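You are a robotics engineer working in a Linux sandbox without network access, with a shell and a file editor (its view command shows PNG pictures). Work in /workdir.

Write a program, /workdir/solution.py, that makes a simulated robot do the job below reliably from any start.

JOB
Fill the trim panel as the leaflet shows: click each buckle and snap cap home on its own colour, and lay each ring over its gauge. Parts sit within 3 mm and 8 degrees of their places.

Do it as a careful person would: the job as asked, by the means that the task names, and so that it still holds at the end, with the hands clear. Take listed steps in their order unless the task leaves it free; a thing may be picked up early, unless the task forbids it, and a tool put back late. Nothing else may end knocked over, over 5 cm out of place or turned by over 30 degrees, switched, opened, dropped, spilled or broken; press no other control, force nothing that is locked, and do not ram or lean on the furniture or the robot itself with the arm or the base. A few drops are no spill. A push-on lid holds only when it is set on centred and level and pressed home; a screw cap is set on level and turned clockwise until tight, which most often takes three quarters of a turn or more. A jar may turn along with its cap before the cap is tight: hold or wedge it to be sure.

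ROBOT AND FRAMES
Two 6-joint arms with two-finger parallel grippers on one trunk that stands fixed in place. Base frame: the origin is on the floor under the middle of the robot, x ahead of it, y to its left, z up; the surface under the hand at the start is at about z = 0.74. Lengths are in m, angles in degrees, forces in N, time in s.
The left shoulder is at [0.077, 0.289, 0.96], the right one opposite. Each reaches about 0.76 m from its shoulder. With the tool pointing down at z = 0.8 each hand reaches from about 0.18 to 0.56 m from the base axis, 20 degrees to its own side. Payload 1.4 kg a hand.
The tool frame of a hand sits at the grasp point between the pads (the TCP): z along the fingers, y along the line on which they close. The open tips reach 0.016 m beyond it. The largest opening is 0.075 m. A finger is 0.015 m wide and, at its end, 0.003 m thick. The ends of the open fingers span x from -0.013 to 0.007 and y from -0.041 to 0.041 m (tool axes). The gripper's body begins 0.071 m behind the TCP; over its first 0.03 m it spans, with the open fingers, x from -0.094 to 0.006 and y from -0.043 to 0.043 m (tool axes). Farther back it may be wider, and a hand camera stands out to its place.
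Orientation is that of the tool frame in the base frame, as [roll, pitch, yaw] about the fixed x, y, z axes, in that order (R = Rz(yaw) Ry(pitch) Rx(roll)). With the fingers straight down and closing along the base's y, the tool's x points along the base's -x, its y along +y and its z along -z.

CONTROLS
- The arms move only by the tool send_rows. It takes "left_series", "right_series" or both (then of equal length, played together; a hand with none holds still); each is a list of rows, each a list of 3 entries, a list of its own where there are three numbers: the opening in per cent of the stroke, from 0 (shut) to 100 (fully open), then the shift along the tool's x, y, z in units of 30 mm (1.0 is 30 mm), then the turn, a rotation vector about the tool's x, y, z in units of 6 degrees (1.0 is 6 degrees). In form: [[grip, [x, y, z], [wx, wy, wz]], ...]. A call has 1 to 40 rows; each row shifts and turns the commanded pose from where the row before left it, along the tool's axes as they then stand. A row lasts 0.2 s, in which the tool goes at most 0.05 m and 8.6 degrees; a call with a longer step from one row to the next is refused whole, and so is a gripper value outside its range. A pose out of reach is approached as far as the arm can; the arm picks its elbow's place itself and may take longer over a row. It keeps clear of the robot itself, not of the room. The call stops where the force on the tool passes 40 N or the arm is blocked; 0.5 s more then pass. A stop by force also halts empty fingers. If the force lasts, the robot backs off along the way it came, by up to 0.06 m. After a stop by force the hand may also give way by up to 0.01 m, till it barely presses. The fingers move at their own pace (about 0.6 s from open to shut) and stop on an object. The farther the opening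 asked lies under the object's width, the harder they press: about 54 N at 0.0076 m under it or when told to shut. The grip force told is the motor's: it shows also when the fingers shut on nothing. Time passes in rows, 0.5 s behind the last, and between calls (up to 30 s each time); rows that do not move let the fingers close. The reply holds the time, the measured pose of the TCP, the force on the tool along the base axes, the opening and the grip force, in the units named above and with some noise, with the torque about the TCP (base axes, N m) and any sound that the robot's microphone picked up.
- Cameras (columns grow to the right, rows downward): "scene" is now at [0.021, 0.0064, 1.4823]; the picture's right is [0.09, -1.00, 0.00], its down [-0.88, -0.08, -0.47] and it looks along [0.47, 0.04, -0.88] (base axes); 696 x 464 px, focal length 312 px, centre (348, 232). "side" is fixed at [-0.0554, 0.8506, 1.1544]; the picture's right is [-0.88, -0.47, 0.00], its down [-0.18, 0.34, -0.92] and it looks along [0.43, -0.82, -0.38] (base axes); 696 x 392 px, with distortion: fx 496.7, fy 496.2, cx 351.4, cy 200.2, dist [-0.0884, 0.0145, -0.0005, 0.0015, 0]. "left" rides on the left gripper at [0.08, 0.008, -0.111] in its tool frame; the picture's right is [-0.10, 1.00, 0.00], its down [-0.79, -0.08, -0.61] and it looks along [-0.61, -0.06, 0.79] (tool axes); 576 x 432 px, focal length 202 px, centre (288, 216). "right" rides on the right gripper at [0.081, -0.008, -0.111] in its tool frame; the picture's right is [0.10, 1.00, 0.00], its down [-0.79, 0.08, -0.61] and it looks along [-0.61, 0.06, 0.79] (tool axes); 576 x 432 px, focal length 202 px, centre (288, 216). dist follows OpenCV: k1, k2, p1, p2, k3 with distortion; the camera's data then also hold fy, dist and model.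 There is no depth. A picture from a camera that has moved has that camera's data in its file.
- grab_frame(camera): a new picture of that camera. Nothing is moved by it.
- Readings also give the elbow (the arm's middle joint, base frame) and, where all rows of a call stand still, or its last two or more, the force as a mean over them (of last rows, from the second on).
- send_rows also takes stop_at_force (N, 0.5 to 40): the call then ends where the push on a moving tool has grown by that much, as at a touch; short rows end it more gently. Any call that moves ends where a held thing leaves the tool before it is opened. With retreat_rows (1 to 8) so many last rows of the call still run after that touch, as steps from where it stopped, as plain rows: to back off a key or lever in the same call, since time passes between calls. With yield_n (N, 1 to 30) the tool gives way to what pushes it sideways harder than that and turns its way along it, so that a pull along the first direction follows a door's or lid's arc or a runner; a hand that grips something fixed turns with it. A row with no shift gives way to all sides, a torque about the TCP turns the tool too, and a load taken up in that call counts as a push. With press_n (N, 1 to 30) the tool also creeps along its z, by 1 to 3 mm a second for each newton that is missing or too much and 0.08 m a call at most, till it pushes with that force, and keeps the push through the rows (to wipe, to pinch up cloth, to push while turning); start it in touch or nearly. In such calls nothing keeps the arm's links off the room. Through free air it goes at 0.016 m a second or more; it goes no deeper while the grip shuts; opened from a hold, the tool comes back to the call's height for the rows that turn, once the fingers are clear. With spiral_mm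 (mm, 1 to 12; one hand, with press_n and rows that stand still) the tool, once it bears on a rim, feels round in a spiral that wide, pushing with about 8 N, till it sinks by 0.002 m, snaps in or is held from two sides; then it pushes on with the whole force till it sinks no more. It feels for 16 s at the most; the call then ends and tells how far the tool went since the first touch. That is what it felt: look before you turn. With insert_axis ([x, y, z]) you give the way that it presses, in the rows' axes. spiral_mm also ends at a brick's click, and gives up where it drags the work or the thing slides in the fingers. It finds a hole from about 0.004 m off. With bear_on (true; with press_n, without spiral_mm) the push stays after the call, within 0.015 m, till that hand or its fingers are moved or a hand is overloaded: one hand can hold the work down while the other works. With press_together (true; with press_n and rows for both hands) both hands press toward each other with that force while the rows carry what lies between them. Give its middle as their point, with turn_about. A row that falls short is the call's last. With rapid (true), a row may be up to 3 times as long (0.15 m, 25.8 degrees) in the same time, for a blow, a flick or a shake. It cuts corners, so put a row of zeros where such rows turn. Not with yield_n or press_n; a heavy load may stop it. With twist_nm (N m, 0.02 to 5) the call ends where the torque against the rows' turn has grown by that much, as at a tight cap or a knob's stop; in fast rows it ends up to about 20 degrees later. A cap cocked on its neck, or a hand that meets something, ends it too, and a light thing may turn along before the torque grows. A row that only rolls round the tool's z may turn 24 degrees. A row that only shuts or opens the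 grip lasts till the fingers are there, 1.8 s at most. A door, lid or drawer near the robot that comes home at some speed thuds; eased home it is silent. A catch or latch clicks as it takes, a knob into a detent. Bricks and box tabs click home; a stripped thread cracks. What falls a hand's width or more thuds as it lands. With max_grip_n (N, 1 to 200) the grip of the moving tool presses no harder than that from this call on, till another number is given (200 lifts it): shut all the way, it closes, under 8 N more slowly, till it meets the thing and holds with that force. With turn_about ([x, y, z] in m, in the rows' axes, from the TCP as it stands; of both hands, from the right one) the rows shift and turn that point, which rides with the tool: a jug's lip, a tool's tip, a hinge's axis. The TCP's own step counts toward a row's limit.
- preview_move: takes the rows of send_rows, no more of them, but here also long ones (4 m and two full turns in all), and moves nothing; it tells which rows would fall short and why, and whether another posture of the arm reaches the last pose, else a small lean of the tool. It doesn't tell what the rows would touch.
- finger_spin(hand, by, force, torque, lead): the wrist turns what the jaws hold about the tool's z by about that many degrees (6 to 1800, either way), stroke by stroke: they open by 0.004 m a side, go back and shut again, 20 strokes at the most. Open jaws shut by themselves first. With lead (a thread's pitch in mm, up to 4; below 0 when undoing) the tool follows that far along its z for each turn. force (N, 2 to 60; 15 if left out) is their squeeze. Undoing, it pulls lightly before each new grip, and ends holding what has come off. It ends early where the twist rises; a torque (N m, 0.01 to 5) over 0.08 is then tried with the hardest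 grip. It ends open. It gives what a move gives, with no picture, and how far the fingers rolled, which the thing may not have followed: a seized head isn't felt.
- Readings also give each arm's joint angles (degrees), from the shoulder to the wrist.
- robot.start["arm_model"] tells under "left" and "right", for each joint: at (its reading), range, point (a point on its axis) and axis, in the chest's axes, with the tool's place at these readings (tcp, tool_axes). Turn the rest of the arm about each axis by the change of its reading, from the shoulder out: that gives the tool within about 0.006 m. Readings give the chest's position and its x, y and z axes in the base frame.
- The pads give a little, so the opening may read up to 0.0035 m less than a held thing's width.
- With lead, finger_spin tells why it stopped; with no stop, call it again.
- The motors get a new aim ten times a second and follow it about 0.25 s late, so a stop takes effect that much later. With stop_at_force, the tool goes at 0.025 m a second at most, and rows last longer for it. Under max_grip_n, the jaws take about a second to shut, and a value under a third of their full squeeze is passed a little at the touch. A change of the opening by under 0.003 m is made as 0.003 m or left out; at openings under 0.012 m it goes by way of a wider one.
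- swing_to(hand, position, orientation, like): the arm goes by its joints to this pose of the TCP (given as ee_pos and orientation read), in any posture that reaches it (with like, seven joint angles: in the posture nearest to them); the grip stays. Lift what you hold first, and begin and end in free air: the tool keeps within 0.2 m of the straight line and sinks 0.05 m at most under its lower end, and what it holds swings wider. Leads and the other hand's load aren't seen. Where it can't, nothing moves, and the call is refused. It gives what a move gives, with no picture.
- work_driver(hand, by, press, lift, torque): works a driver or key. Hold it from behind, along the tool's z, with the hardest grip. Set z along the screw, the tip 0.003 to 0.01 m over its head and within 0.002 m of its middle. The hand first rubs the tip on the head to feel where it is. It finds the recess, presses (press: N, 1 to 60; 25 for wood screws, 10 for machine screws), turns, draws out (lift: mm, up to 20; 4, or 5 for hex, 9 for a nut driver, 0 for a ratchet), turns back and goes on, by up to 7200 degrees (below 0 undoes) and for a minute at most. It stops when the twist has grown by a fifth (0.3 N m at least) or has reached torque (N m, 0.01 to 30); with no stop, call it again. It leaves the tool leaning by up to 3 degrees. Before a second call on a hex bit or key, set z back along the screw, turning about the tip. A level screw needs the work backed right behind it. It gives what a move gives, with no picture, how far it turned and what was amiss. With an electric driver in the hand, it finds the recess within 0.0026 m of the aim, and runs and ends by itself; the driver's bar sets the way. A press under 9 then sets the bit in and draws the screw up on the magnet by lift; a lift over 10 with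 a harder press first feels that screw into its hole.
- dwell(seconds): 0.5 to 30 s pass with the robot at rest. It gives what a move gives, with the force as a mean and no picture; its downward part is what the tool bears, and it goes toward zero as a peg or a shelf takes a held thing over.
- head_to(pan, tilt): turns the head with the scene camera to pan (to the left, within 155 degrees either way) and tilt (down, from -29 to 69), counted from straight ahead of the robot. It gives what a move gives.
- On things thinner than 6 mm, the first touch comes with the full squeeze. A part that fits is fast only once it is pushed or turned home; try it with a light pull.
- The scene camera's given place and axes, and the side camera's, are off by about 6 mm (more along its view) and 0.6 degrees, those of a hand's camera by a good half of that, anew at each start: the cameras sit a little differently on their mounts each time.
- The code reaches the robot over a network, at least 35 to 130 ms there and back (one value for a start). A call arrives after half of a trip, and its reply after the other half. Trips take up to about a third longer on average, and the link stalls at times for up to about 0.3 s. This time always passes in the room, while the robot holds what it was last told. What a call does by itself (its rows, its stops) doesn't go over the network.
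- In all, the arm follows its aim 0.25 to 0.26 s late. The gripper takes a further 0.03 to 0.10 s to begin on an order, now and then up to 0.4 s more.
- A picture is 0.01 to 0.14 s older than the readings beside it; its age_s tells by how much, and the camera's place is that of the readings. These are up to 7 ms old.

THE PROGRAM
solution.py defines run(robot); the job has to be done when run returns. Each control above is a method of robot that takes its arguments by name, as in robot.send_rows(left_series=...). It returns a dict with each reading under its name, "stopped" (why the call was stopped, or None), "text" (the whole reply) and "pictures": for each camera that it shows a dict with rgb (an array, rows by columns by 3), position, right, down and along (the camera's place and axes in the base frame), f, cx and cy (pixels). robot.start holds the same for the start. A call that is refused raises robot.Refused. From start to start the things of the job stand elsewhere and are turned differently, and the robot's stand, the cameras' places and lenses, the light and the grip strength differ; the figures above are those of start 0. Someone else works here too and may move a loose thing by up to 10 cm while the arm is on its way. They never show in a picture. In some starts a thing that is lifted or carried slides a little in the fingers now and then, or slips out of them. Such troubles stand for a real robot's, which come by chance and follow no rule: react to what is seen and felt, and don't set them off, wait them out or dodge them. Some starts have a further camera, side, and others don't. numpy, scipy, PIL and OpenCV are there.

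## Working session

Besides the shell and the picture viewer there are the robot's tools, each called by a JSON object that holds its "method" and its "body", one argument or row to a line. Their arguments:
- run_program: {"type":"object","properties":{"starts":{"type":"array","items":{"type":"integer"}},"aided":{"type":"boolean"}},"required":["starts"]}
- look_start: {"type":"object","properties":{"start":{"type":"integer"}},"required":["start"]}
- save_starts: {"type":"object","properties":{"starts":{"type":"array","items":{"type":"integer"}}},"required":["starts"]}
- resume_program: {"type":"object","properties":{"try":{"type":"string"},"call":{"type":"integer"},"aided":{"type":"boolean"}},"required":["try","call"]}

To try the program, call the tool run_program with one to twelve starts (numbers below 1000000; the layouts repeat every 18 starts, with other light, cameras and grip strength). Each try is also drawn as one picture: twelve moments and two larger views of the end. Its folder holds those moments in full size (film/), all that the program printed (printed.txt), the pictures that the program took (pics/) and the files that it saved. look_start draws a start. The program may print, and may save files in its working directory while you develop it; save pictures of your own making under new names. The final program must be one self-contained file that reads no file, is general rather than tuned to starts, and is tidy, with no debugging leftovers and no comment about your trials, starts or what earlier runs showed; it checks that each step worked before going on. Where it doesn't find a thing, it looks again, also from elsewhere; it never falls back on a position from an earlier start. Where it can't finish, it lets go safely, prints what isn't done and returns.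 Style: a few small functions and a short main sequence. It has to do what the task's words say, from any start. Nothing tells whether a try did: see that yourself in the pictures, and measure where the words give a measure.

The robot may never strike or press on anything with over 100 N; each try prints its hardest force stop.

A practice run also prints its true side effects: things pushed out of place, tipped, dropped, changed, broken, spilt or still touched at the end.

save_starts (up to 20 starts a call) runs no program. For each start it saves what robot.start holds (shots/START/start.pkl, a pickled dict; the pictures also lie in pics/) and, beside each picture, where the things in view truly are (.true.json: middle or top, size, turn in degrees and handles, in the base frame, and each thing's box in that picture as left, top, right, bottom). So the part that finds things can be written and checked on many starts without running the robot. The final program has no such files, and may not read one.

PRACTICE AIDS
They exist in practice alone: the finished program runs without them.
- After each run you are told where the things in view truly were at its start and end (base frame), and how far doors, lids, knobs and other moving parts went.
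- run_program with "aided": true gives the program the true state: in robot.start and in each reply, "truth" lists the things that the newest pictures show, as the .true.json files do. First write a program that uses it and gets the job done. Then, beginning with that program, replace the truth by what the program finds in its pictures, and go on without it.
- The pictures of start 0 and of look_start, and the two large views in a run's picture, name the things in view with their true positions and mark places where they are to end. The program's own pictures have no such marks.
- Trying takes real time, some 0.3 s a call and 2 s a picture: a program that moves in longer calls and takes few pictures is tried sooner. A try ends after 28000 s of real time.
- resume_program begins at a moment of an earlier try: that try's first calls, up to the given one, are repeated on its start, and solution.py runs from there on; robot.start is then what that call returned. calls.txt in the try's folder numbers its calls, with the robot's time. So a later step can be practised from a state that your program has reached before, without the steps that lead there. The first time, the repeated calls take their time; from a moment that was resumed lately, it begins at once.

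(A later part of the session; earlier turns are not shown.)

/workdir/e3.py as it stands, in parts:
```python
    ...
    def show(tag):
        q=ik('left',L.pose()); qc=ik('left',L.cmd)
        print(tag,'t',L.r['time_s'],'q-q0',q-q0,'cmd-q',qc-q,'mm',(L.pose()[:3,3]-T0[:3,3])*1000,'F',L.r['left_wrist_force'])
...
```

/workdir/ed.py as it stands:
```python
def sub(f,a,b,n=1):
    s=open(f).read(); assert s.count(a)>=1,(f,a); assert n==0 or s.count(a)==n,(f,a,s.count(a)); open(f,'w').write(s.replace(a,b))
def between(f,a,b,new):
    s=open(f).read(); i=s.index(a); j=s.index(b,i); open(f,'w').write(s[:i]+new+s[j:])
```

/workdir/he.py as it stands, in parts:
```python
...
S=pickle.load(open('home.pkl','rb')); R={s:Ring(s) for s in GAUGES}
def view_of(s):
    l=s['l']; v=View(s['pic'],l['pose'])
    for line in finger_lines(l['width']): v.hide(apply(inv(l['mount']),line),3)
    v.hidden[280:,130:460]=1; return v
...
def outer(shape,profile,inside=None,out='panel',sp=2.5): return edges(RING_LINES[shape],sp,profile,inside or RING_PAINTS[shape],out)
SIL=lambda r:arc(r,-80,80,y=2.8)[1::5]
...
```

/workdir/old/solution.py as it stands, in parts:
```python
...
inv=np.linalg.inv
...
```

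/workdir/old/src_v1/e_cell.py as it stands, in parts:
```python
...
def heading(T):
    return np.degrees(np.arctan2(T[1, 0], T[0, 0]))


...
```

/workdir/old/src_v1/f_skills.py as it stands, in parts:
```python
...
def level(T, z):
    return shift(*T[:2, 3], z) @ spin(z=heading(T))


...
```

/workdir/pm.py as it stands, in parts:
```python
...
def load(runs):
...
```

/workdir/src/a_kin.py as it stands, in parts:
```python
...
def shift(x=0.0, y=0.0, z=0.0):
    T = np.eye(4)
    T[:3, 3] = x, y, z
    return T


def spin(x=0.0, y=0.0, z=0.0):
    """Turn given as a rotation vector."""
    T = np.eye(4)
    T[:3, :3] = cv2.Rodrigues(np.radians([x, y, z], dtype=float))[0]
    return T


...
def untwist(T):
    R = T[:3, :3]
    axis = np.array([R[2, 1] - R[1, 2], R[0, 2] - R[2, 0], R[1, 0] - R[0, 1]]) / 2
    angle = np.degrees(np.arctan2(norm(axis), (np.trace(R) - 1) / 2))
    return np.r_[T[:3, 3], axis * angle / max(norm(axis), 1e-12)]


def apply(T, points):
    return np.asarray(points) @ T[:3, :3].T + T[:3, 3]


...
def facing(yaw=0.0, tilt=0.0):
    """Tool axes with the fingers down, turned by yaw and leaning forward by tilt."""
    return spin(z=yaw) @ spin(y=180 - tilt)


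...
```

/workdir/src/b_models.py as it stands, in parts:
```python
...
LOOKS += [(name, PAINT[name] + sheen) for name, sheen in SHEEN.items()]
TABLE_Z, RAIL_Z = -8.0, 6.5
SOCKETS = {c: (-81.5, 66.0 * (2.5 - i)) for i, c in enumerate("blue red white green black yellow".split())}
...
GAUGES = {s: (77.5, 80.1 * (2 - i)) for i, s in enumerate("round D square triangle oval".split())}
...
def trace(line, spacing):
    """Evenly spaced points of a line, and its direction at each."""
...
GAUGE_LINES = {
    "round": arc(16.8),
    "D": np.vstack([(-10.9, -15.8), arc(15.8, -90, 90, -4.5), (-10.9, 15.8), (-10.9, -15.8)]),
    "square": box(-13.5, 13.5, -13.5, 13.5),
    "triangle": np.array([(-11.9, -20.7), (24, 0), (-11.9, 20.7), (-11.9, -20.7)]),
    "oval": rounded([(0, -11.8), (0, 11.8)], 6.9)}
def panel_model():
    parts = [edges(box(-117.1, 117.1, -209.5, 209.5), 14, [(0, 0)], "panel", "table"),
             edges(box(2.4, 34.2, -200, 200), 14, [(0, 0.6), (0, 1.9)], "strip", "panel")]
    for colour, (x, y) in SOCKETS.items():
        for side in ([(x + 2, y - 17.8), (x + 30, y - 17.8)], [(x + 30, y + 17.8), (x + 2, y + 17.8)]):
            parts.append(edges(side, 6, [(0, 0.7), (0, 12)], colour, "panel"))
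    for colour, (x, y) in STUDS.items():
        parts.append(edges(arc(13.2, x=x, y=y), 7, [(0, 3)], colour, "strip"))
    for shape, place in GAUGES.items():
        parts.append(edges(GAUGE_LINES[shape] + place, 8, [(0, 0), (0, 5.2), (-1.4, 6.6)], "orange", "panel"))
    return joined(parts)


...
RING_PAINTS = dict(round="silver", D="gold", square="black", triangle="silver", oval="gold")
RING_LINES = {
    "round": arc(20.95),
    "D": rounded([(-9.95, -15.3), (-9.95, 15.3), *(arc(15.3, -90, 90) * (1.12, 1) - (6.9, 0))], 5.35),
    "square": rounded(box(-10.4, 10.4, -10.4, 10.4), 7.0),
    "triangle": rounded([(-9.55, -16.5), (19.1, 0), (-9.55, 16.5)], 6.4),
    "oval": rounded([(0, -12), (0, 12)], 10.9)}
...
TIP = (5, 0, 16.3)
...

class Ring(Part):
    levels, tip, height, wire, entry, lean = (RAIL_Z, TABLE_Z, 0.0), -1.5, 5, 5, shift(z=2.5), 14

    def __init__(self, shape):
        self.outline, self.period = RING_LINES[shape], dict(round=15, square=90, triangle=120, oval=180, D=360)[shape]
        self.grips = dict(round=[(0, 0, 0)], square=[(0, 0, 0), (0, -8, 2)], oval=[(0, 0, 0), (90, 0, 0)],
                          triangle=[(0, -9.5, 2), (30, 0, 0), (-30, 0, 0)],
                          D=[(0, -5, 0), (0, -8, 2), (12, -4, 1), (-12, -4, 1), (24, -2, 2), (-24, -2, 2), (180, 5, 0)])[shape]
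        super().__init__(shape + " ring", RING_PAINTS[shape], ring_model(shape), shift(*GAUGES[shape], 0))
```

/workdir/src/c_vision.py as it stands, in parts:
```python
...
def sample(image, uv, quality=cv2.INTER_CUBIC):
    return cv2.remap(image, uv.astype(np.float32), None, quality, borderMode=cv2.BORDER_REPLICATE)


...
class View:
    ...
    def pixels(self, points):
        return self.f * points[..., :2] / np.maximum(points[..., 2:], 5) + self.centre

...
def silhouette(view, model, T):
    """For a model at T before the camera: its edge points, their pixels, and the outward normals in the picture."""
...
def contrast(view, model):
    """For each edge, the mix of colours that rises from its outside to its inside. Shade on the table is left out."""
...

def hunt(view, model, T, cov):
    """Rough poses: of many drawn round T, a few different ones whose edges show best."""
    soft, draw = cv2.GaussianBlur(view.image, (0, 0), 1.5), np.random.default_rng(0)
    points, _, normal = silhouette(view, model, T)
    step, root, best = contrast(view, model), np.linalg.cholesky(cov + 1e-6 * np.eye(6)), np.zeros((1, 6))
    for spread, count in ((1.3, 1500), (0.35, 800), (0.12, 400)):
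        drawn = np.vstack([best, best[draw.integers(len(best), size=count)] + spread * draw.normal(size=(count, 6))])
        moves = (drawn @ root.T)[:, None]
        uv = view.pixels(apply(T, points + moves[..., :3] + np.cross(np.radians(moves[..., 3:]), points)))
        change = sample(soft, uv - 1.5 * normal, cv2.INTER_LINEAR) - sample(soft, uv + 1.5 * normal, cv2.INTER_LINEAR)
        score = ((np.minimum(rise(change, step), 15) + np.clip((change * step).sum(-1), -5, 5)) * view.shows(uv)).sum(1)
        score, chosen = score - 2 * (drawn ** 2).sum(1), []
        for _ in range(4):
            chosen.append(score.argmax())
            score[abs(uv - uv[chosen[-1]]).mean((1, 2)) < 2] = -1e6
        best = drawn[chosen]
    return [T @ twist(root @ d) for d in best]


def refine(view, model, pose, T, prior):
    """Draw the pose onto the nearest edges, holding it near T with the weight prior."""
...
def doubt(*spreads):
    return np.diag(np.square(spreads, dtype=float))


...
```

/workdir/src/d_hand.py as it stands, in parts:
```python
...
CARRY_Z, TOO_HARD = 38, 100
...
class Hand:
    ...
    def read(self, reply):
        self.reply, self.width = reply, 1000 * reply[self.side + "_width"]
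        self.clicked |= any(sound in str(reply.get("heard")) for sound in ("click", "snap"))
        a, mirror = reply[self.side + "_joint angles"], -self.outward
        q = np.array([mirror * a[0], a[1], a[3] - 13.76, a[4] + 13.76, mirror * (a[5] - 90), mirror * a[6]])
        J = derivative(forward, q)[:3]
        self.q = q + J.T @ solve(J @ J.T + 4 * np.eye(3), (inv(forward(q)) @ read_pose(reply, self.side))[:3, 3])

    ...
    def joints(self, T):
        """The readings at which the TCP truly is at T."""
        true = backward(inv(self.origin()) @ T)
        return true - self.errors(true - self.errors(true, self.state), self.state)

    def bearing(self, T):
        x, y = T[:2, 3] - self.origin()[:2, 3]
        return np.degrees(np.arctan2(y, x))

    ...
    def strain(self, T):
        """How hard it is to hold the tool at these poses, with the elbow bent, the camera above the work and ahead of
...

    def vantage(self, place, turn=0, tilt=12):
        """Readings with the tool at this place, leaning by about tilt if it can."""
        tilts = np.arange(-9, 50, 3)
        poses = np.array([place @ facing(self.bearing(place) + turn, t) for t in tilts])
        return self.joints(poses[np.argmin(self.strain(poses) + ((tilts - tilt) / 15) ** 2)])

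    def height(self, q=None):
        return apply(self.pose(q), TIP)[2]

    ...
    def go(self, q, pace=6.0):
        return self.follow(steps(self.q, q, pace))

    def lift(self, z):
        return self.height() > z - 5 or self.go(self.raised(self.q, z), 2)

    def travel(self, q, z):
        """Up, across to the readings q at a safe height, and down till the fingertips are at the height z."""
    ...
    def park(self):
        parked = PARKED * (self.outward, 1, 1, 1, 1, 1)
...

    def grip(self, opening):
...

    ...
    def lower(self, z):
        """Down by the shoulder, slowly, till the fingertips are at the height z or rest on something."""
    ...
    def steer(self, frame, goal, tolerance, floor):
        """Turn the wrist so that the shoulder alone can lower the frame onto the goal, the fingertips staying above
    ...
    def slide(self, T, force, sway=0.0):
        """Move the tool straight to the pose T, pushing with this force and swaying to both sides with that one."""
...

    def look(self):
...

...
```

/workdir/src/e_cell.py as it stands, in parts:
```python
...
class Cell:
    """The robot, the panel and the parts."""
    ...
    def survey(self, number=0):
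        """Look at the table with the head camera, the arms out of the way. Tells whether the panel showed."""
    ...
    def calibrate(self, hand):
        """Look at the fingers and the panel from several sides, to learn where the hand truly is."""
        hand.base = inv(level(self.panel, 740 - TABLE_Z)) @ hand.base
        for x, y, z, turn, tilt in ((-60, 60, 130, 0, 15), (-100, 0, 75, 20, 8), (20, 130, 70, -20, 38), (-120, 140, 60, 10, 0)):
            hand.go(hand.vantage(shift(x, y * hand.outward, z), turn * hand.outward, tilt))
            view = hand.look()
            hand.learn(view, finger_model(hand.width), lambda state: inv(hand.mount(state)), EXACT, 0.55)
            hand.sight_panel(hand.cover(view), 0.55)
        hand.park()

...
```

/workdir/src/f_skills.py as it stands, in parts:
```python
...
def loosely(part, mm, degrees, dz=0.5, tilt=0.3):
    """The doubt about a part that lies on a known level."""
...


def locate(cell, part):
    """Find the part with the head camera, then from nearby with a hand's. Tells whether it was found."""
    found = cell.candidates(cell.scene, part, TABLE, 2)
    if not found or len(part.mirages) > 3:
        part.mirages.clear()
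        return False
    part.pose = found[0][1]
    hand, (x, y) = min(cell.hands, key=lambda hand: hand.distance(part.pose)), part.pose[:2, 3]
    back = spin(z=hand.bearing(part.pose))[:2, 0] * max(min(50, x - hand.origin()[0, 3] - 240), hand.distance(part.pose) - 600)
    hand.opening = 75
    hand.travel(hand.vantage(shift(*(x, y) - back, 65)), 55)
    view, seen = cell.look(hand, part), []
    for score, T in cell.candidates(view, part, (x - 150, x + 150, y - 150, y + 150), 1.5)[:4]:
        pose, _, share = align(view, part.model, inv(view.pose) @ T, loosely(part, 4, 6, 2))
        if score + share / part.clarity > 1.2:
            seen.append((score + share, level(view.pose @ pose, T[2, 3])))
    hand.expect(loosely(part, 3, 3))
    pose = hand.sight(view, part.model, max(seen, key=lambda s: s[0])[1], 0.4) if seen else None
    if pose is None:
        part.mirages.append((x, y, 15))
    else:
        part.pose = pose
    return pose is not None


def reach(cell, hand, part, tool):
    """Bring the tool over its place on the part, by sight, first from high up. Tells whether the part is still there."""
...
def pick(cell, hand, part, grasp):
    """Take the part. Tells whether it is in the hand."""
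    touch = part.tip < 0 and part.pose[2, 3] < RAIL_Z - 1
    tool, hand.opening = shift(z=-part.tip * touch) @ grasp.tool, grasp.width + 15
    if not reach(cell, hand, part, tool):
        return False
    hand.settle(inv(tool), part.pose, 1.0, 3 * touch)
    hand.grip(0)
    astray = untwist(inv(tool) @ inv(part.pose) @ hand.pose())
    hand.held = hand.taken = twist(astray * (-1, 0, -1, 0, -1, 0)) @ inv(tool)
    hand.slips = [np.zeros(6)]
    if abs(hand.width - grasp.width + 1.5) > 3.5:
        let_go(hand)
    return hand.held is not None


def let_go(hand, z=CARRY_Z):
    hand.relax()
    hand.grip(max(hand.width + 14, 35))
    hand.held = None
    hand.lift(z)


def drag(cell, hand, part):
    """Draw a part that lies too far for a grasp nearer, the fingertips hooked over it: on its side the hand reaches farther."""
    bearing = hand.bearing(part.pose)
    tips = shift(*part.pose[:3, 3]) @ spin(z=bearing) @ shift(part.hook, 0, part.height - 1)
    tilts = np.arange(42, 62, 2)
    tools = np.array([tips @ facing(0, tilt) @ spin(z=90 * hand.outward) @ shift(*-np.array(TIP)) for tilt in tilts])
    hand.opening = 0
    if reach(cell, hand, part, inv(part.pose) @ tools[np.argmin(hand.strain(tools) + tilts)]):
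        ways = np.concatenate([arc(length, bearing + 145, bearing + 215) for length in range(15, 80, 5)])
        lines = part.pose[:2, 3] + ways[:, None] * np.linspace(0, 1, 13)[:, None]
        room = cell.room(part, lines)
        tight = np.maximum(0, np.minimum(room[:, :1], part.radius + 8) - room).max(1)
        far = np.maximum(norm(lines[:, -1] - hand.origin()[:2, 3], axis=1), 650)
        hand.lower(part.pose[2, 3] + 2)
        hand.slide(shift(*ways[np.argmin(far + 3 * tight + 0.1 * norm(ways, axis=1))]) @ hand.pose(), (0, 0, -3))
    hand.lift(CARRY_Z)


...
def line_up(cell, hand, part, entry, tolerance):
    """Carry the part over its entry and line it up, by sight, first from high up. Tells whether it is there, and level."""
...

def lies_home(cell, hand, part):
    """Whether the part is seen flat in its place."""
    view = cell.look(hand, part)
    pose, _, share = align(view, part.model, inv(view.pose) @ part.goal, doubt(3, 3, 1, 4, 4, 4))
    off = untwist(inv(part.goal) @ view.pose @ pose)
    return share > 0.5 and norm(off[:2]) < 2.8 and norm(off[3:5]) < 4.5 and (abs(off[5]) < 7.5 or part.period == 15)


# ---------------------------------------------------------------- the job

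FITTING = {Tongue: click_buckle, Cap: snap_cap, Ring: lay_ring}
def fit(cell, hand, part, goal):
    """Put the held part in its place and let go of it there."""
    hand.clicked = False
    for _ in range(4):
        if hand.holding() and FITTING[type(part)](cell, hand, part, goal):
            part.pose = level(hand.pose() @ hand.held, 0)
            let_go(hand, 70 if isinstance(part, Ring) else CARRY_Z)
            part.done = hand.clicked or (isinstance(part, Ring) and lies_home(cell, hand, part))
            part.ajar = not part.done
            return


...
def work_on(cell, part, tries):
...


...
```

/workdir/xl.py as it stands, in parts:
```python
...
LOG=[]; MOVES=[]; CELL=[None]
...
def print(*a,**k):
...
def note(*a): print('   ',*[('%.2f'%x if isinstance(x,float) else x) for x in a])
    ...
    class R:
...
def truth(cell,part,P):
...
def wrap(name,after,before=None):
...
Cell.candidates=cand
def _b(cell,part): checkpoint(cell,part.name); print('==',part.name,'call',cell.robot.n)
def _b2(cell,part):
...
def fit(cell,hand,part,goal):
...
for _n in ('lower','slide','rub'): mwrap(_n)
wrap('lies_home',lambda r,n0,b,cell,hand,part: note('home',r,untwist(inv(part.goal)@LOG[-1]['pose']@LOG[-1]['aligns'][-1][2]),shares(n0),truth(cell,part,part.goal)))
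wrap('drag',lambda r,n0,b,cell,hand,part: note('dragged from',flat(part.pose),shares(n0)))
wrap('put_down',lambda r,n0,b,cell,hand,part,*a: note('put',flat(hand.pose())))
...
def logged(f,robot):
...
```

```bash
cd /workdir; cat > he2.py <<'E'
from he import *
def perches(shape,radii=(3,6,10,14),n=8):
    out=[]
    for a in np.arange(0,360,360/n):
        u=spin(z=a); span=np.ptp(RING_LINES[shape]@u[:2,0])
        for r in radii: out.append(u@shift(r,0,3.1)@spin(y=np.degrees(6.2/span))@inv(u))
    return out
def support(v,m,T,cap=30):
    _,uv,n=silhouette(v,m,T); ch=sample(v.image,(uv-1.0*n)[:,None])[:,0]-sample(v.image,(uv+1.0*n)[:,None])[:,0]
    return np.clip((ch*contrast(v,m)).sum(-1),-cap/2,cap).mean()/cap
def orange(v,pts):
    c=sample(v.image,v.pixels(apply(inv(v.pose),pts))[:,None])[:,0]; return (c[:,0]>1.22*c[:,1]+3)
def topfree(v,shape,inset):
    p,al=trace(GAUGE_LINES[shape],2); out=np.c_[al[:,1],-al[:,0]]
    P=np.concatenate([p-out*d for d in (inset,inset+2,inset+4)]); c=GAUGE_LINES[shape].astype(np.float32)
    P=P[[cv2.pointPolygonTest(c,tuple(map(float,x)),True)>=inset-.05 for x in P]]
    return orange(v,np.c_[P+GAUGES[shape],np.full(len(P),6.6)]).mean()
def panel_ring(shape):
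    return R[shape].model if RING_PAINTS[shape]=='silver' else outer(shape,SIL(2.8))
def evaluate(s,m):
    v=view_of(s); part=R[s['shape']]; G=inv(v.pose)@part.goal; y=4 if s['shape']!='round' else .01; res=[]
    for k,H in enumerate([np.eye(4)]+perches(s['shape'])):
        cov=doubt(1,1,.4,.5,.5,y*.7) if k==0 else doubt(1.2,1.2,.4,1.5,1.5,y)
        sc,(pose,_,share)=refine(v,m,G@H,G@H,inv(cov)); res.append((sc,support(v,m,pose),*untwist(inv(G)@pose)))
    return np.array(res),topfree(v,s['shape'],2.5)
if __name__=='__main__':
    out=[]
    for s in S: out.append((evaluate(s,panel_ring(s['shape'])),evaluate(s,R[s['shape']].model) if RING_PAINTS[s['shape']]!='silver' else None))
    pickle.dump(out,open('he2.pkl','wb'))
E
time python he2.py; cat > he3.py <<'E'
from he import *
O=pickle.load(open('he2.pkl','rb'))
for var in (0,1):
  for key,col in (('share',0),('supp',1)):
    print('variant',var,key)
    for sh in GAUGES:
        line=''
        for z in (30,70,120):
            H=[];P=[];E=[]
            for s,o in zip(S,O):
                if s['shape']!=sh or s['z']!=z or o[var] is None: continue
                r,top=o[var]; mg=r[0,col]-r[1:,col].max()
                if s['home']: H.append(mg)
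                else:
                    if top>0.93: P.append(mg)
                    E.append(norm(r[1+r[1:,col].argmax(),2:4]-s['off'][:2]))
            if H: line+=' | z%d H %3d..%3d P(%d) max %3d err %.1f/%4.1f'%(z,100*min(H),100*np.median(H),len(P),100*max(P+[-.99]),np.median(E),max(E))
        if line: print('%-8s'%sh,line)
for z in (30,70,120): print(z,'top home',np.sort([o[0][1] for s,o in zip(S,O) if s['home'] and s['z']==z])[:6]*100,'perched',np.sort([o[0][1] for s,o in zip(S,O) if not s['home'] and s['z']==z])[::4]*100)
E
python he3.py
```

```text
variant 0 share
round     | z30 H   0.. 14 P(6) max  -4 err 0.9/ 2.3 | z70 H   8.. 22 P(7) max -11 err 0.7/ 1.6 | z120 H -29..  1 P(10) max   2 err 0.9/ 4.9
D         | z30 H   0.. 12 P(3) max  -5 err 1.9/ 9.9 | z70 H -14..  9 P(2) max   1 err 3.6/ 5.1 | z120 H -28..-18 P(2) max -15 err 4.5/10.7
square    | z30 H  17.. 19 P(4) max -16 err 0.9/ 1.8 | z70 H   9.. 16 P(5) max  -9 err 0.8/ 1.5 | z120 H -63..  0 P(5) max -12 err 3.1/21.5
triangle  | z30 H   8.. 14 P(4) max  -8 err 2.5/ 5.5 | z70 H   0..  8 P(4) max  -9 err 2.7/ 3.8 | z120 H -19..  0 P(3) max -14 err 1.9/16.2
oval      | z30 H  -4.. 12 P(6) max -12 err 6.4/11.1 | z70 H  -4..  3 P(5) max  -1 err 4.2/ 7.1 | z120 H -82..  0 P(5) max -14 err 2.0/ 6.4
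variant 0 supp
round     | z30 H  -6.. 15 P(6) max -16 err 0.7/ 1.7 | z70 H   6.. 27 P(7) max -12 err 0.7/ 1.5 | z120 H -16..  1 P(10) max   1 err 0.9/ 5.4
D         | z30 H -11.. 13 P(3) max  -2 err 3.9/ 7.6 | z70 H -11..  1 P(2) max  -9 err 4.9/ 8.7 | z120 H -26.. -6 P(2) max  -9 err 4.7/12.0
square    | z30 H  -8..  0 P(4) max -18 err 1.0/ 3.7 | z70 H   0..  0 P(5) max  -9 err 0.8/ 1.5 | z120 H -18.. -2 P(5) max  -7 err 3.2/ 9.9
triangle  | z30 H  -3..  3 P(4) max   0 err 2.4/ 4.3 | z70 H   0.. 13 P(4) max  -1 err 2.1/ 3.5 | z120 H -26..  0 P(3) max -17 err 2.3/ 7.0
oval      | z30 H -10..  9 P(6) max -10 err 4.1/ 7.7 | z70 H -20.. -1 P(5) max -15 err 4.7/ 6.2 | z120 H -23.. -1 P(5) max -15 err 2.0/ 6.2
variant 1 share
D         | z30 H -21.. 10 P(3) max -11 err 2.8/ 4.5 | z70 H  -8.. 12 P(2) max  -4 err 1.1/ 2.4 | z120 H -20.. -8 P(2) max -10 err 3.2/11.2
square    | z30 H  -4..  6 P(4) max -17 err 1.2/ 6.8 | z70 H   5.. 11 P(5) max  -7 err 0.8/ 5.8 | z120 H -41..  2 P(5) max  -9 err 4.0/20.4
oval      | z30 H  -1.. 11 P(6) max -13 err 1.5/ 2.9 | z70 H   7.. 16 P(5) max  -9 err 1.3/ 2.0 | z120 H -30..  0 P(5) max  -9 err 2.5/ 4.5
variant 1 supp
D         | z30 H  17.. 29 P(3) max -51 err 2.1/ 8.5 | z70 H  18.. 28 P(2) max -42 err 0.9/ 2.3 | z120 H  -9.. -1 P(2) max  -2 err 4.5/11.2
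square    | z30 H  -7..  2 P(4) max -25 err 1.2/11.2 | z70 H -15..  1 P(5) max  12 err 0.8/ 4.9 | z120 H -18..-11 P(5) max  -3 err 3.1/14.9
oval      | z30 H   0.. 21 P(6) max -36 err 1.4/ 1.9 | z70 H   1.. 36 P(5) max -53 err 1.3/ 2.0 | z120 H -39.. -1 P(5) max -15 err 1.6/ 4.1
30 top home [ 98.5  98.6  99.3  99.4 100.  100. ] perched [  6.7  49.3  56.   58.5  61.4  64.8  73.2  81.8  85.5  94.8  96.9 100.  100.  100.  100. ]
70 top home [ 99.3 100.  100.  100.  100.  100. ] perched [ 42.2  60.5  65.1  69.7  72.   77.5  82.4  85.5  91.2  94.7  96.3 100.  100.  100.  100. ]
120 top home [0. 0. 0. 0. 0. 0.] perched [  0.    0.    0.8  33.3  49.6  63.8  76.7  84.8  92.5  95.6  97.7 100.  100.  100.  100. ]
real	1m57.160s
user	1m55.789s
sys	0m1.524s
```

```bash
cd /workdir; cat > he3.py <<'E'
from he import *
O=pickle.load(open('he2.pkl','rb'))
def res(o): return o[1] or o[0]
for w in (0,.3,.6,1):
    print('w',w)
    for sh in GAUGES:
        line=''
        for zs in ((30,),(70,),(30,70)):
            H=[];P=[];E=[]
            for k in range(0,len(S),3):
                s=S[k]
                if s['shape']!=sh: continue
                rs=[res(O[k+j]) for j in range(3) if S[k+j]['z'] in zs]
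                sc=sum(r[:,0]+w*r[:,1] for r,_ in rs)/len(rs); top=min(t for _,t in rs); mg=sc[0]-sc[1:].max()
                if s['home']: H.append(mg)
                else:
                    if top>0.97: P.append(mg)
                    b=1+sc[1:].argmax(); E.append(norm(np.mean([r[b,2:4] for r,_ in rs],0)-s['off'][:2]))
            line+=' | H %3d..%3d P(%d) %3d err %.1f/%4.1f'%(100*min(H),100*np.median(H),len(P),100*max(P+[-.99]),np.median(E),max(E))
        print('%-8s'%sh,line)
E
python he3.py
```

```text
w 0
round     | H   0.. 14 P(5)  -4 err 0.9/ 2.3 | H   8.. 22 P(5) -11 err 0.7/ 1.6 | H   7.. 22 P(5)  -8 err 0.8/ 2.4
D         | H -21.. 10 P(2) -11 err 2.8/ 4.5 | H  -8.. 12 P(2)  -4 err 1.1/ 2.4 | H  -6.. 14 P(2)  -4 err 1.7/ 2.8
square    | H  -4..  6 P(3) -17 err 1.2/ 6.8 | H   5.. 11 P(4)  -7 err 0.8/ 5.8 | H   5.. 10 P(3) -14 err 0.8/ 5.0
triangle  | H   8.. 14 P(2)  -8 err 2.5/ 5.5 | H   0..  8 P(2) -12 err 2.7/ 3.8 | H   8.. 14 P(2) -10 err 2.2/ 4.7
oval      | H  -1.. 11 P(4) -13 err 1.5/ 2.9 | H   7.. 16 P(3)  -9 err 1.3/ 2.0 | H   8.. 18 P(2) -11 err 1.5/ 2.1
w 0.3
round     | H  -1.. 24 P(5)  -7 err 0.9/ 2.3 | H  13.. 35 P(5) -11 err 0.7/ 1.6 | H   9.. 30 P(5)  -7 err 0.8/ 1.8
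D         | H   6.. 25 P(2) -19 err 2.3/ 3.4 | H   5.. 25 P(2) -18 err 1.1/ 2.4 | H  10.. 27 P(2) -19 err 1.1/ 2.8
square    | H   3.. 13 P(3) -31 err 1.2/ 6.8 | H   4.. 12 P(4)  -9 err 0.8/ 5.8 | H   9.. 13 P(3) -26 err 0.8/ 4.4
triangle  | H  11.. 18 P(2) -21 err 2.5/ 4.3 | H   6.. 15 P(2) -11 err 2.4/ 3.6 | H  11.. 18 P(2) -16 err 2.2/ 3.9
oval      | H  11.. 24 P(4) -35 err 1.5/ 2.9 | H  10.. 28 P(3) -32 err 1.3/ 2.0 | H  20.. 27 P(2) -37 err 1.3/ 1.9
w 0.6
round     | H  -3.. 29 P(5) -10 err 0.9/ 1.9 | H  19.. 44 P(5) -11 err 0.7/ 1.6 | H  12.. 38 P(5) -11 err 0.8/ 1.8
D         | H  12.. 35 P(2) -35 err 2.8/ 7.0 | H  17.. 35 P(2) -31 err 1.1/ 2.4 | H  23.. 38 P(2) -33 err 1.1/ 2.8
square    | H   1.. 13 P(3) -45 err 1.2/11.2 | H   0.. 13 P(4)  -6 err 0.7/ 5.8 | H   6.. 15 P(3) -32 err 0.8/ 1.4
triangle  | H  10.. 20 P(2) -33 err 2.4/ 4.3 | H  12.. 18 P(2) -11 err 2.4/ 3.6 | H  13.. 21 P(2) -22 err 2.5/ 3.9
oval      | H  15.. 33 P(4) -45 err 1.4/ 2.9 | H  10.. 39 P(3) -54 err 1.3/ 2.0 | H  27.. 38 P(2) -62 err 1.3/ 1.9
w 1
round     | H  -6.. 36 P(5) -15 err 0.9/ 1.7 | H  27.. 55 P(5) -16 err 0.7/ 1.6 | H  16.. 48 P(5) -15 err 0.8/ 1.6
D         | H  19.. 46 P(2) -55 err 2.8/ 7.0 | H  25.. 49 P(2) -48 err 0.9/ 2.4 | H  35.. 51 P(2) -51 err 1.1/ 4.2
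square    | H  -1.. 16 P(3) -64 err 1.2/11.2 | H  -6.. 13 P(4)  -1 err 0.7/ 4.1 | H   2.. 19 P(3) -39 err 0.8/ 4.2
triangle  | H   8.. 21 P(2) -54 err 2.4/ 4.3 | H  18.. 23 P(2) -10 err 2.4/ 3.5 | H  16.. 26 P(2) -30 err 1.7/ 3.9
oval      | H  20.. 44 P(4) -60 err 1.4/ 2.9 | H  11.. 53 P(3) -80 err 1.3/ 2.0 | H  32.. 51 P(2) -95 err 1.3/ 1.9
```

```bash
cd /workdir; python - <<'E'
from ed import *
f='src/d_hand.py'
between(f,'    def vantage(','    def height(','''    def poised(self, tips, tilt, turn=0, roll=0, way=(0, 0)):
        """The easiest pose of the tool that has the fingertips at this place and lets them go this way. It leans by
        about tilt if it can, is turned from the arm's bearing by turn, and rolled about the fingers by roll."""
        tilts = np.arange(-8, 61, 2)
        tools = np.array([tips @ facing(self.bearing(tips) + turn, t) @ spin(z=roll) @ inv(shift(*TIP)) for t in tilts])
        return tools[np.argmin(self.strain(tools) + self.strain(shift(*way) @ tools) + ((tilts - tilt) / 10) ** 2)]

''')
f='src/e_cell.py'
sub(f,'((-60, 60, 130, 0, 15), (-100, 0, 75, 20, 8), (20, 130, 70, -20, 38), (-120, 140, 60, 10, 0))','((-60, 60, 115, 0, 15), (-100, 0, 60, 20, 8), (25, 130, 55, -20, 38), (-125, 140, 45, 10, 0))')
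sub(f,'hand.go(hand.vantage(shift(x, y * hand.outward, z), turn * hand.outward, tilt))','hand.go(hand.joints(hand.poised(shift(x, y * hand.outward, z), tilt, turn * hand.outward)))')
f='src/f_skills.py'
sub(f,'hand.travel(hand.vantage(shift(*(x, y) - back, 65)), 55)','hand.travel(hand.joints(hand.poised(shift(*(x, y) - back, 50), 12)), 55)')
between(f,'    tips = shift(*part.pose[:3, 3]) @ spin(z=bearing)','        ways = ','''    tips = shift(*part.pose[:3, 3] + apply(spin(z=bearing), (part.hook, 0, part.height - 1)))
    hand.opening = 0
    if reach(cell, hand, part, inv(part.pose) @ hand.poised(tips, 42, roll=90 * hand.outward)):
''')
between(f,'def lies_home(','# ---------------------------------------------------------------- the job','''def ring_pose(view, part):
    """How a ring lies at its gauge: at its goal if it is flat round it, else caught on its top. None if it doesn't show."""
    gauge, fits = inv(view.pose) @ part.goal, []
    for seat in [np.eye(4), *part.perches]:
        slack = loosely(part, 1.2, 4, 0.4, 1.5) if seat[2, 3] else loosely(part, 1, 2.8, 0.4, 0.5)
        score, (pose, _, share) = refine(view, part.model, gauge @ seat, gauge @ seat, inv(slack))
        fits.append((score + 0.35 * sharpness(view, part.model, pose), share, view.pose @ pose if seat[2, 3] else part.goal))
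    red, green, _ = sample(view.image, view.pixels(apply(gauge, part.gauge_top))[None])[0].T
    _, share, pose = max(fits[int(np.mean(red > 1.22 * green + 3) < 0.96):], key=lambda fit: fit[0])
    return pose if share > 0.45 else None


def nudge(cell, hand, part):
    """With the shut fingertips inside a ring that is caught on top of its gauge, push its raised side off."""
    off = (part.pose - part.goal)[:2, 3]
    tips = part.goal @ shift(*off / 2, GAUGE_Z)
    way = -off / 2 - off / norm(off) * ((part.outline @ spin(z=heading(part.pose))[:2, :2].T @ -off).max() / norm(off) - 1)
    tool, hand.opening = hand.poised(tips, 15, way=way), 0
    if hand.travel(hand.joints(tool), 20):
        cell.look(hand, part)
        hand.steer(inv(tool) @ tips, tips, 1.0, 15)
        hand.lower(GAUGE_Z + 0.5)
        hand.slide(shift(*way) @ tool, (0, 0, 0))
    hand.lift(CARRY_Z)
    hand.grip(75)


def seat_ring(cell, hand, part):
    """Look whether the ring lies flat round its gauge, and nudge it till it does."""
    for count in range(6):
        hand.lift(65)
        pose = ring_pose(cell.look(hand, part), part)
        part.done, part.ajar = pose is part.goal, pose is not None
        if part.done or not part.ajar:
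            return
        part.pose = level(pose, 0)
        if count < 5:
            nudge(cell, hand, part)


''')
sub(f,'''            let_go(hand, 70 if isinstance(part, Ring) else CARRY_Z)
            part.done = hand.clicked or (isinstance(part, Ring) and lies_home(cell, hand, part))
            part.ajar = not part.done
            return
''','''            let_go(hand)
            part.done, part.ajar = hand.clicked, not hand.clicked
            if isinstance(part, Ring):
                seat_ring(cell, hand, part)
            return
''')
sub(f,'def let_go(hand, z=CARRY_Z):','def let_go(hand):')
sub(f,'    hand.lift(z)\n','    hand.lift(CARRY_Z)\n')
f='src/c_vision.py'
sub(f,'def hunt(','''def sharpness(view, model, T):
    """How clearly the edges of a model at T before the camera show, from -0.5 to 1."""
    _, uv, normal = silhouette(view, model, T)
    inside, outside = sample(view.image, np.array([uv - normal, uv + normal]))
    return np.clip(((inside - outside) * contrast(view, model)).sum(1) / 30, -0.5, 1).mean()


def hunt(''')
f='src/b_models.py'
sub(f,'TABLE_Z, RAIL_Z = -8.0, 6.5','TABLE_Z, RAIL_Z, GAUGE_Z = -8.0, 6.5, 6.6')
sub(f,'(0, 5.2), (-1.4, 6.6)]','(0, 5.2), (-1.4, GAUGE_Z)]')
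sub(f,'''class Ring(Part):
''','''class Ring(Part):
    """perches are the ways in which it can be caught with one side on top of its gauge."""
''')
sub(f,'''shift(*GAUGES[shape], 0))
''','''shift(*GAUGES[shape], 0))
        turns = [spin(z=turn) for turn in range(0, 360, 45)]
        self.perches = [T @ shift(off, 0, 3.1) @ spin(y=np.degrees(6.2 / np.ptp(self.outline @ T[:2, 0]))) @ inv(T)
                        for T in turns for off in (3, 6, 10, 14)]
        rim = GAUGE_LINES[shape].astype(np.float32)
        self.gauge_top = [(x, y, GAUGE_Z) for x in range(-24, 25) for y in range(-24, 25)
                          if 2.5 < cv2.pointPolygonTest(rim, (x, y), True) < 7]
''')
f='xl.py'
between(f,"wrap('lies_home'","wrap('drag'","""wrap('ring_pose',lambda r,n0,b,view,part: (LOG[-1].update(tag=('home',part.name)),note('home',r is part.goal,None if r is None else untwist(inv(part.goal)@r),len(LOG)-1,truth(CELL[0],part,part.goal))))
wrap('nudge',lambda r,n0,b,cell,hand,part: note('nudged',*[apply(m['pose'],TIP)-part.goal[:3,3] for m in MOVES[-4:-2]]))
""")
sub(f,"def _b(cell,part): checkpoint","def _b(cell,part): CELL[0]=cell; checkpoint")
E
cat > x15.py <<'E'

RNG=np.random.default_rng(int(1000*time.time())%100000); LEFT={}
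_lay=lay_ring
def lay_bad(cell,hand,part,goal):
    if LEFT.get(part.name,0)<=0: return _lay(cell,hand,part,goal)
    a=RNG.uniform(0,2*np.pi); r=RNG.uniform(3.5,7); yaw=RNG.normal()*5
    if not line_up(cell,hand,part,goal@shift(r*np.cos(a),r*np.sin(a))@spin(z=yaw)@part.entry,0.8): return False
    LEFT[part.name]-=1; note('BAD',np.array([r*np.cos(a),r*np.sin(a),yaw]))
    hand.lower(0); return True
FITTING[Ring]=lay_bad
def job(robot):
    cell=Cell(robot); cell.survey()
    for hand in cell.hands: cell.calibrate(hand)
    for part in cell.parts[12:]:
        LEFT[part.name]=2; work_on(cell,part,4)
        if part.done: part.done,part.ajar,part.pose=False,True,part.goal; work_on(cell,part,4)
    cell.park(); print([p.name for p in cell.parts[12:] if not p.done])
def run(robot):
    logged(job,robot); builtins.print(open('out.txt').read().split('\n')[-2])
E
./mk.sh x15.py; cat > t.py <<'E'
from he import *
bad=0; t0=time.time()
for s in S:
    if s['z']!=70: continue
    p=R[s['shape']]; r=ring_pose.__closure__[2].cell_contents(view_of(s),p)
    if r is None or (r is p.goal)!=s['home']: print(s['run'],s['i'],s['shape'],s['home'],s['off'],r is None)
print(time.time()-t0)
E
python t.py; timeout 200 python pl.py 13
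```

```text
22.299392700195312
13 29s blub:l11/0 redb:l18/0 whib:l48/16>(-173,220)l27/2 greb:l36/6 blab:l7/8>(-173,40)r6/0 yelb:l24/9>(-173,20)r4/0 yelc:r6/8>(-161,-20)l34/2 grec:l36/4 redc:FAR717 blac:r34/2 bluc:r29/1 whic:r27/1 rour!!25:r36/19>(-167,0)l40/9 D rr!!22:r14/31>(-173,-120)l45/24 squr:r45/24 trir:r38/9 ovar:r36/5
```

```bash
cd /workdir; ls; wc -l src/*.py xl.py x15.py; cat mk.sh; cat x15.py
```

```text
T0.pkl
T1.pkl
ba.py
ba2.py
ba3.py
bl.py
cams.pkl
ce.py
ce2.py
ce3.py
cs.py
d1.py
d2.py
d3.py
e1.py
e2.py
e3.py
e4.py
ed.py
fing.py
he.py
he2.pkl
he2.py
he3.py
held.pkl
home.pkl
hs.py
hv.py
k1.py
kc.py
kc2.py
kc3.py
kin.py
ks.py
lib0.py
mk.sh
old
pics
pl.py
pm.py
pm2.py
pm3.py
prof.py
re1.py
re2.py
reach.py
rect.py
ringset.pkl
rs.py
runs
sc.py
sc2.py
sc3.py
shots
solution.py
src
start0
su.py
su2.py
t.py
t1.py
t2.py
v
vb.py
vis0.py
vl.py
vm.py
vp.py
vq.py
x1.py
x10.py
x11.py
x12.py
x13.py
x13a.py
x14.py
x15.py
x2.py
x3.py
x4.py
x5.py
x6.py
x7.py
x8.py
x9.py
xf.py
xl.py
xlib.py
z.py
zz.py
  106 src/a_kin.py
  203 src/b_models.py
  221 src/c_vision.py
  284 src/d_hand.py
  114 src/e_cell.py
  264 src/f_skills.py
  111 xl.py
   19 x15.py
 1322 total
#!/bin/sh
cd /workdir; cat src/*.py xl.py "$@" > solution.py; python -c "import solution"

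RNG=np.random.default_rng(int(1000*time.time())%100000); LEFT={}
_lay=lay_ring
def lay_bad(cell,hand,part,goal):
    if LEFT.get(part.name,0)<=0: return _lay(cell,hand,part,goal)
    a=RNG.uniform(0,2*np.pi); r=RNG.uniform(3.5,7); yaw=RNG.normal()*5
    if not line_up(cell,hand,part,goal@shift(r*np.cos(a),r*np.sin(a))@spin(z=yaw)@part.entry,0.8): return False
    LEFT[part.name]-=1; note('BAD',np.array([r*np.cos(a),r*np.sin(a),yaw]))
    hand.lower(0); return True
FITTING[Ring]=lay_bad
def job(robot):
    cell=Cell(robot); cell.survey()
    for hand in cell.hands: cell.calibrate(hand)
    for part in cell.parts[12:]:
        LEFT[part.name]=2; work_on(cell,part,4)
        if part.done: part.done,part.ajar,part.pose=False,True,part.goal; work_on(cell,part,4)
    cell.park(); print([p.name for p in cell.parts[12:] if not p.done])
def run(robot):
    logged(job,robot); builtins.print(open('out.txt').read().split('\n')[-2])
```

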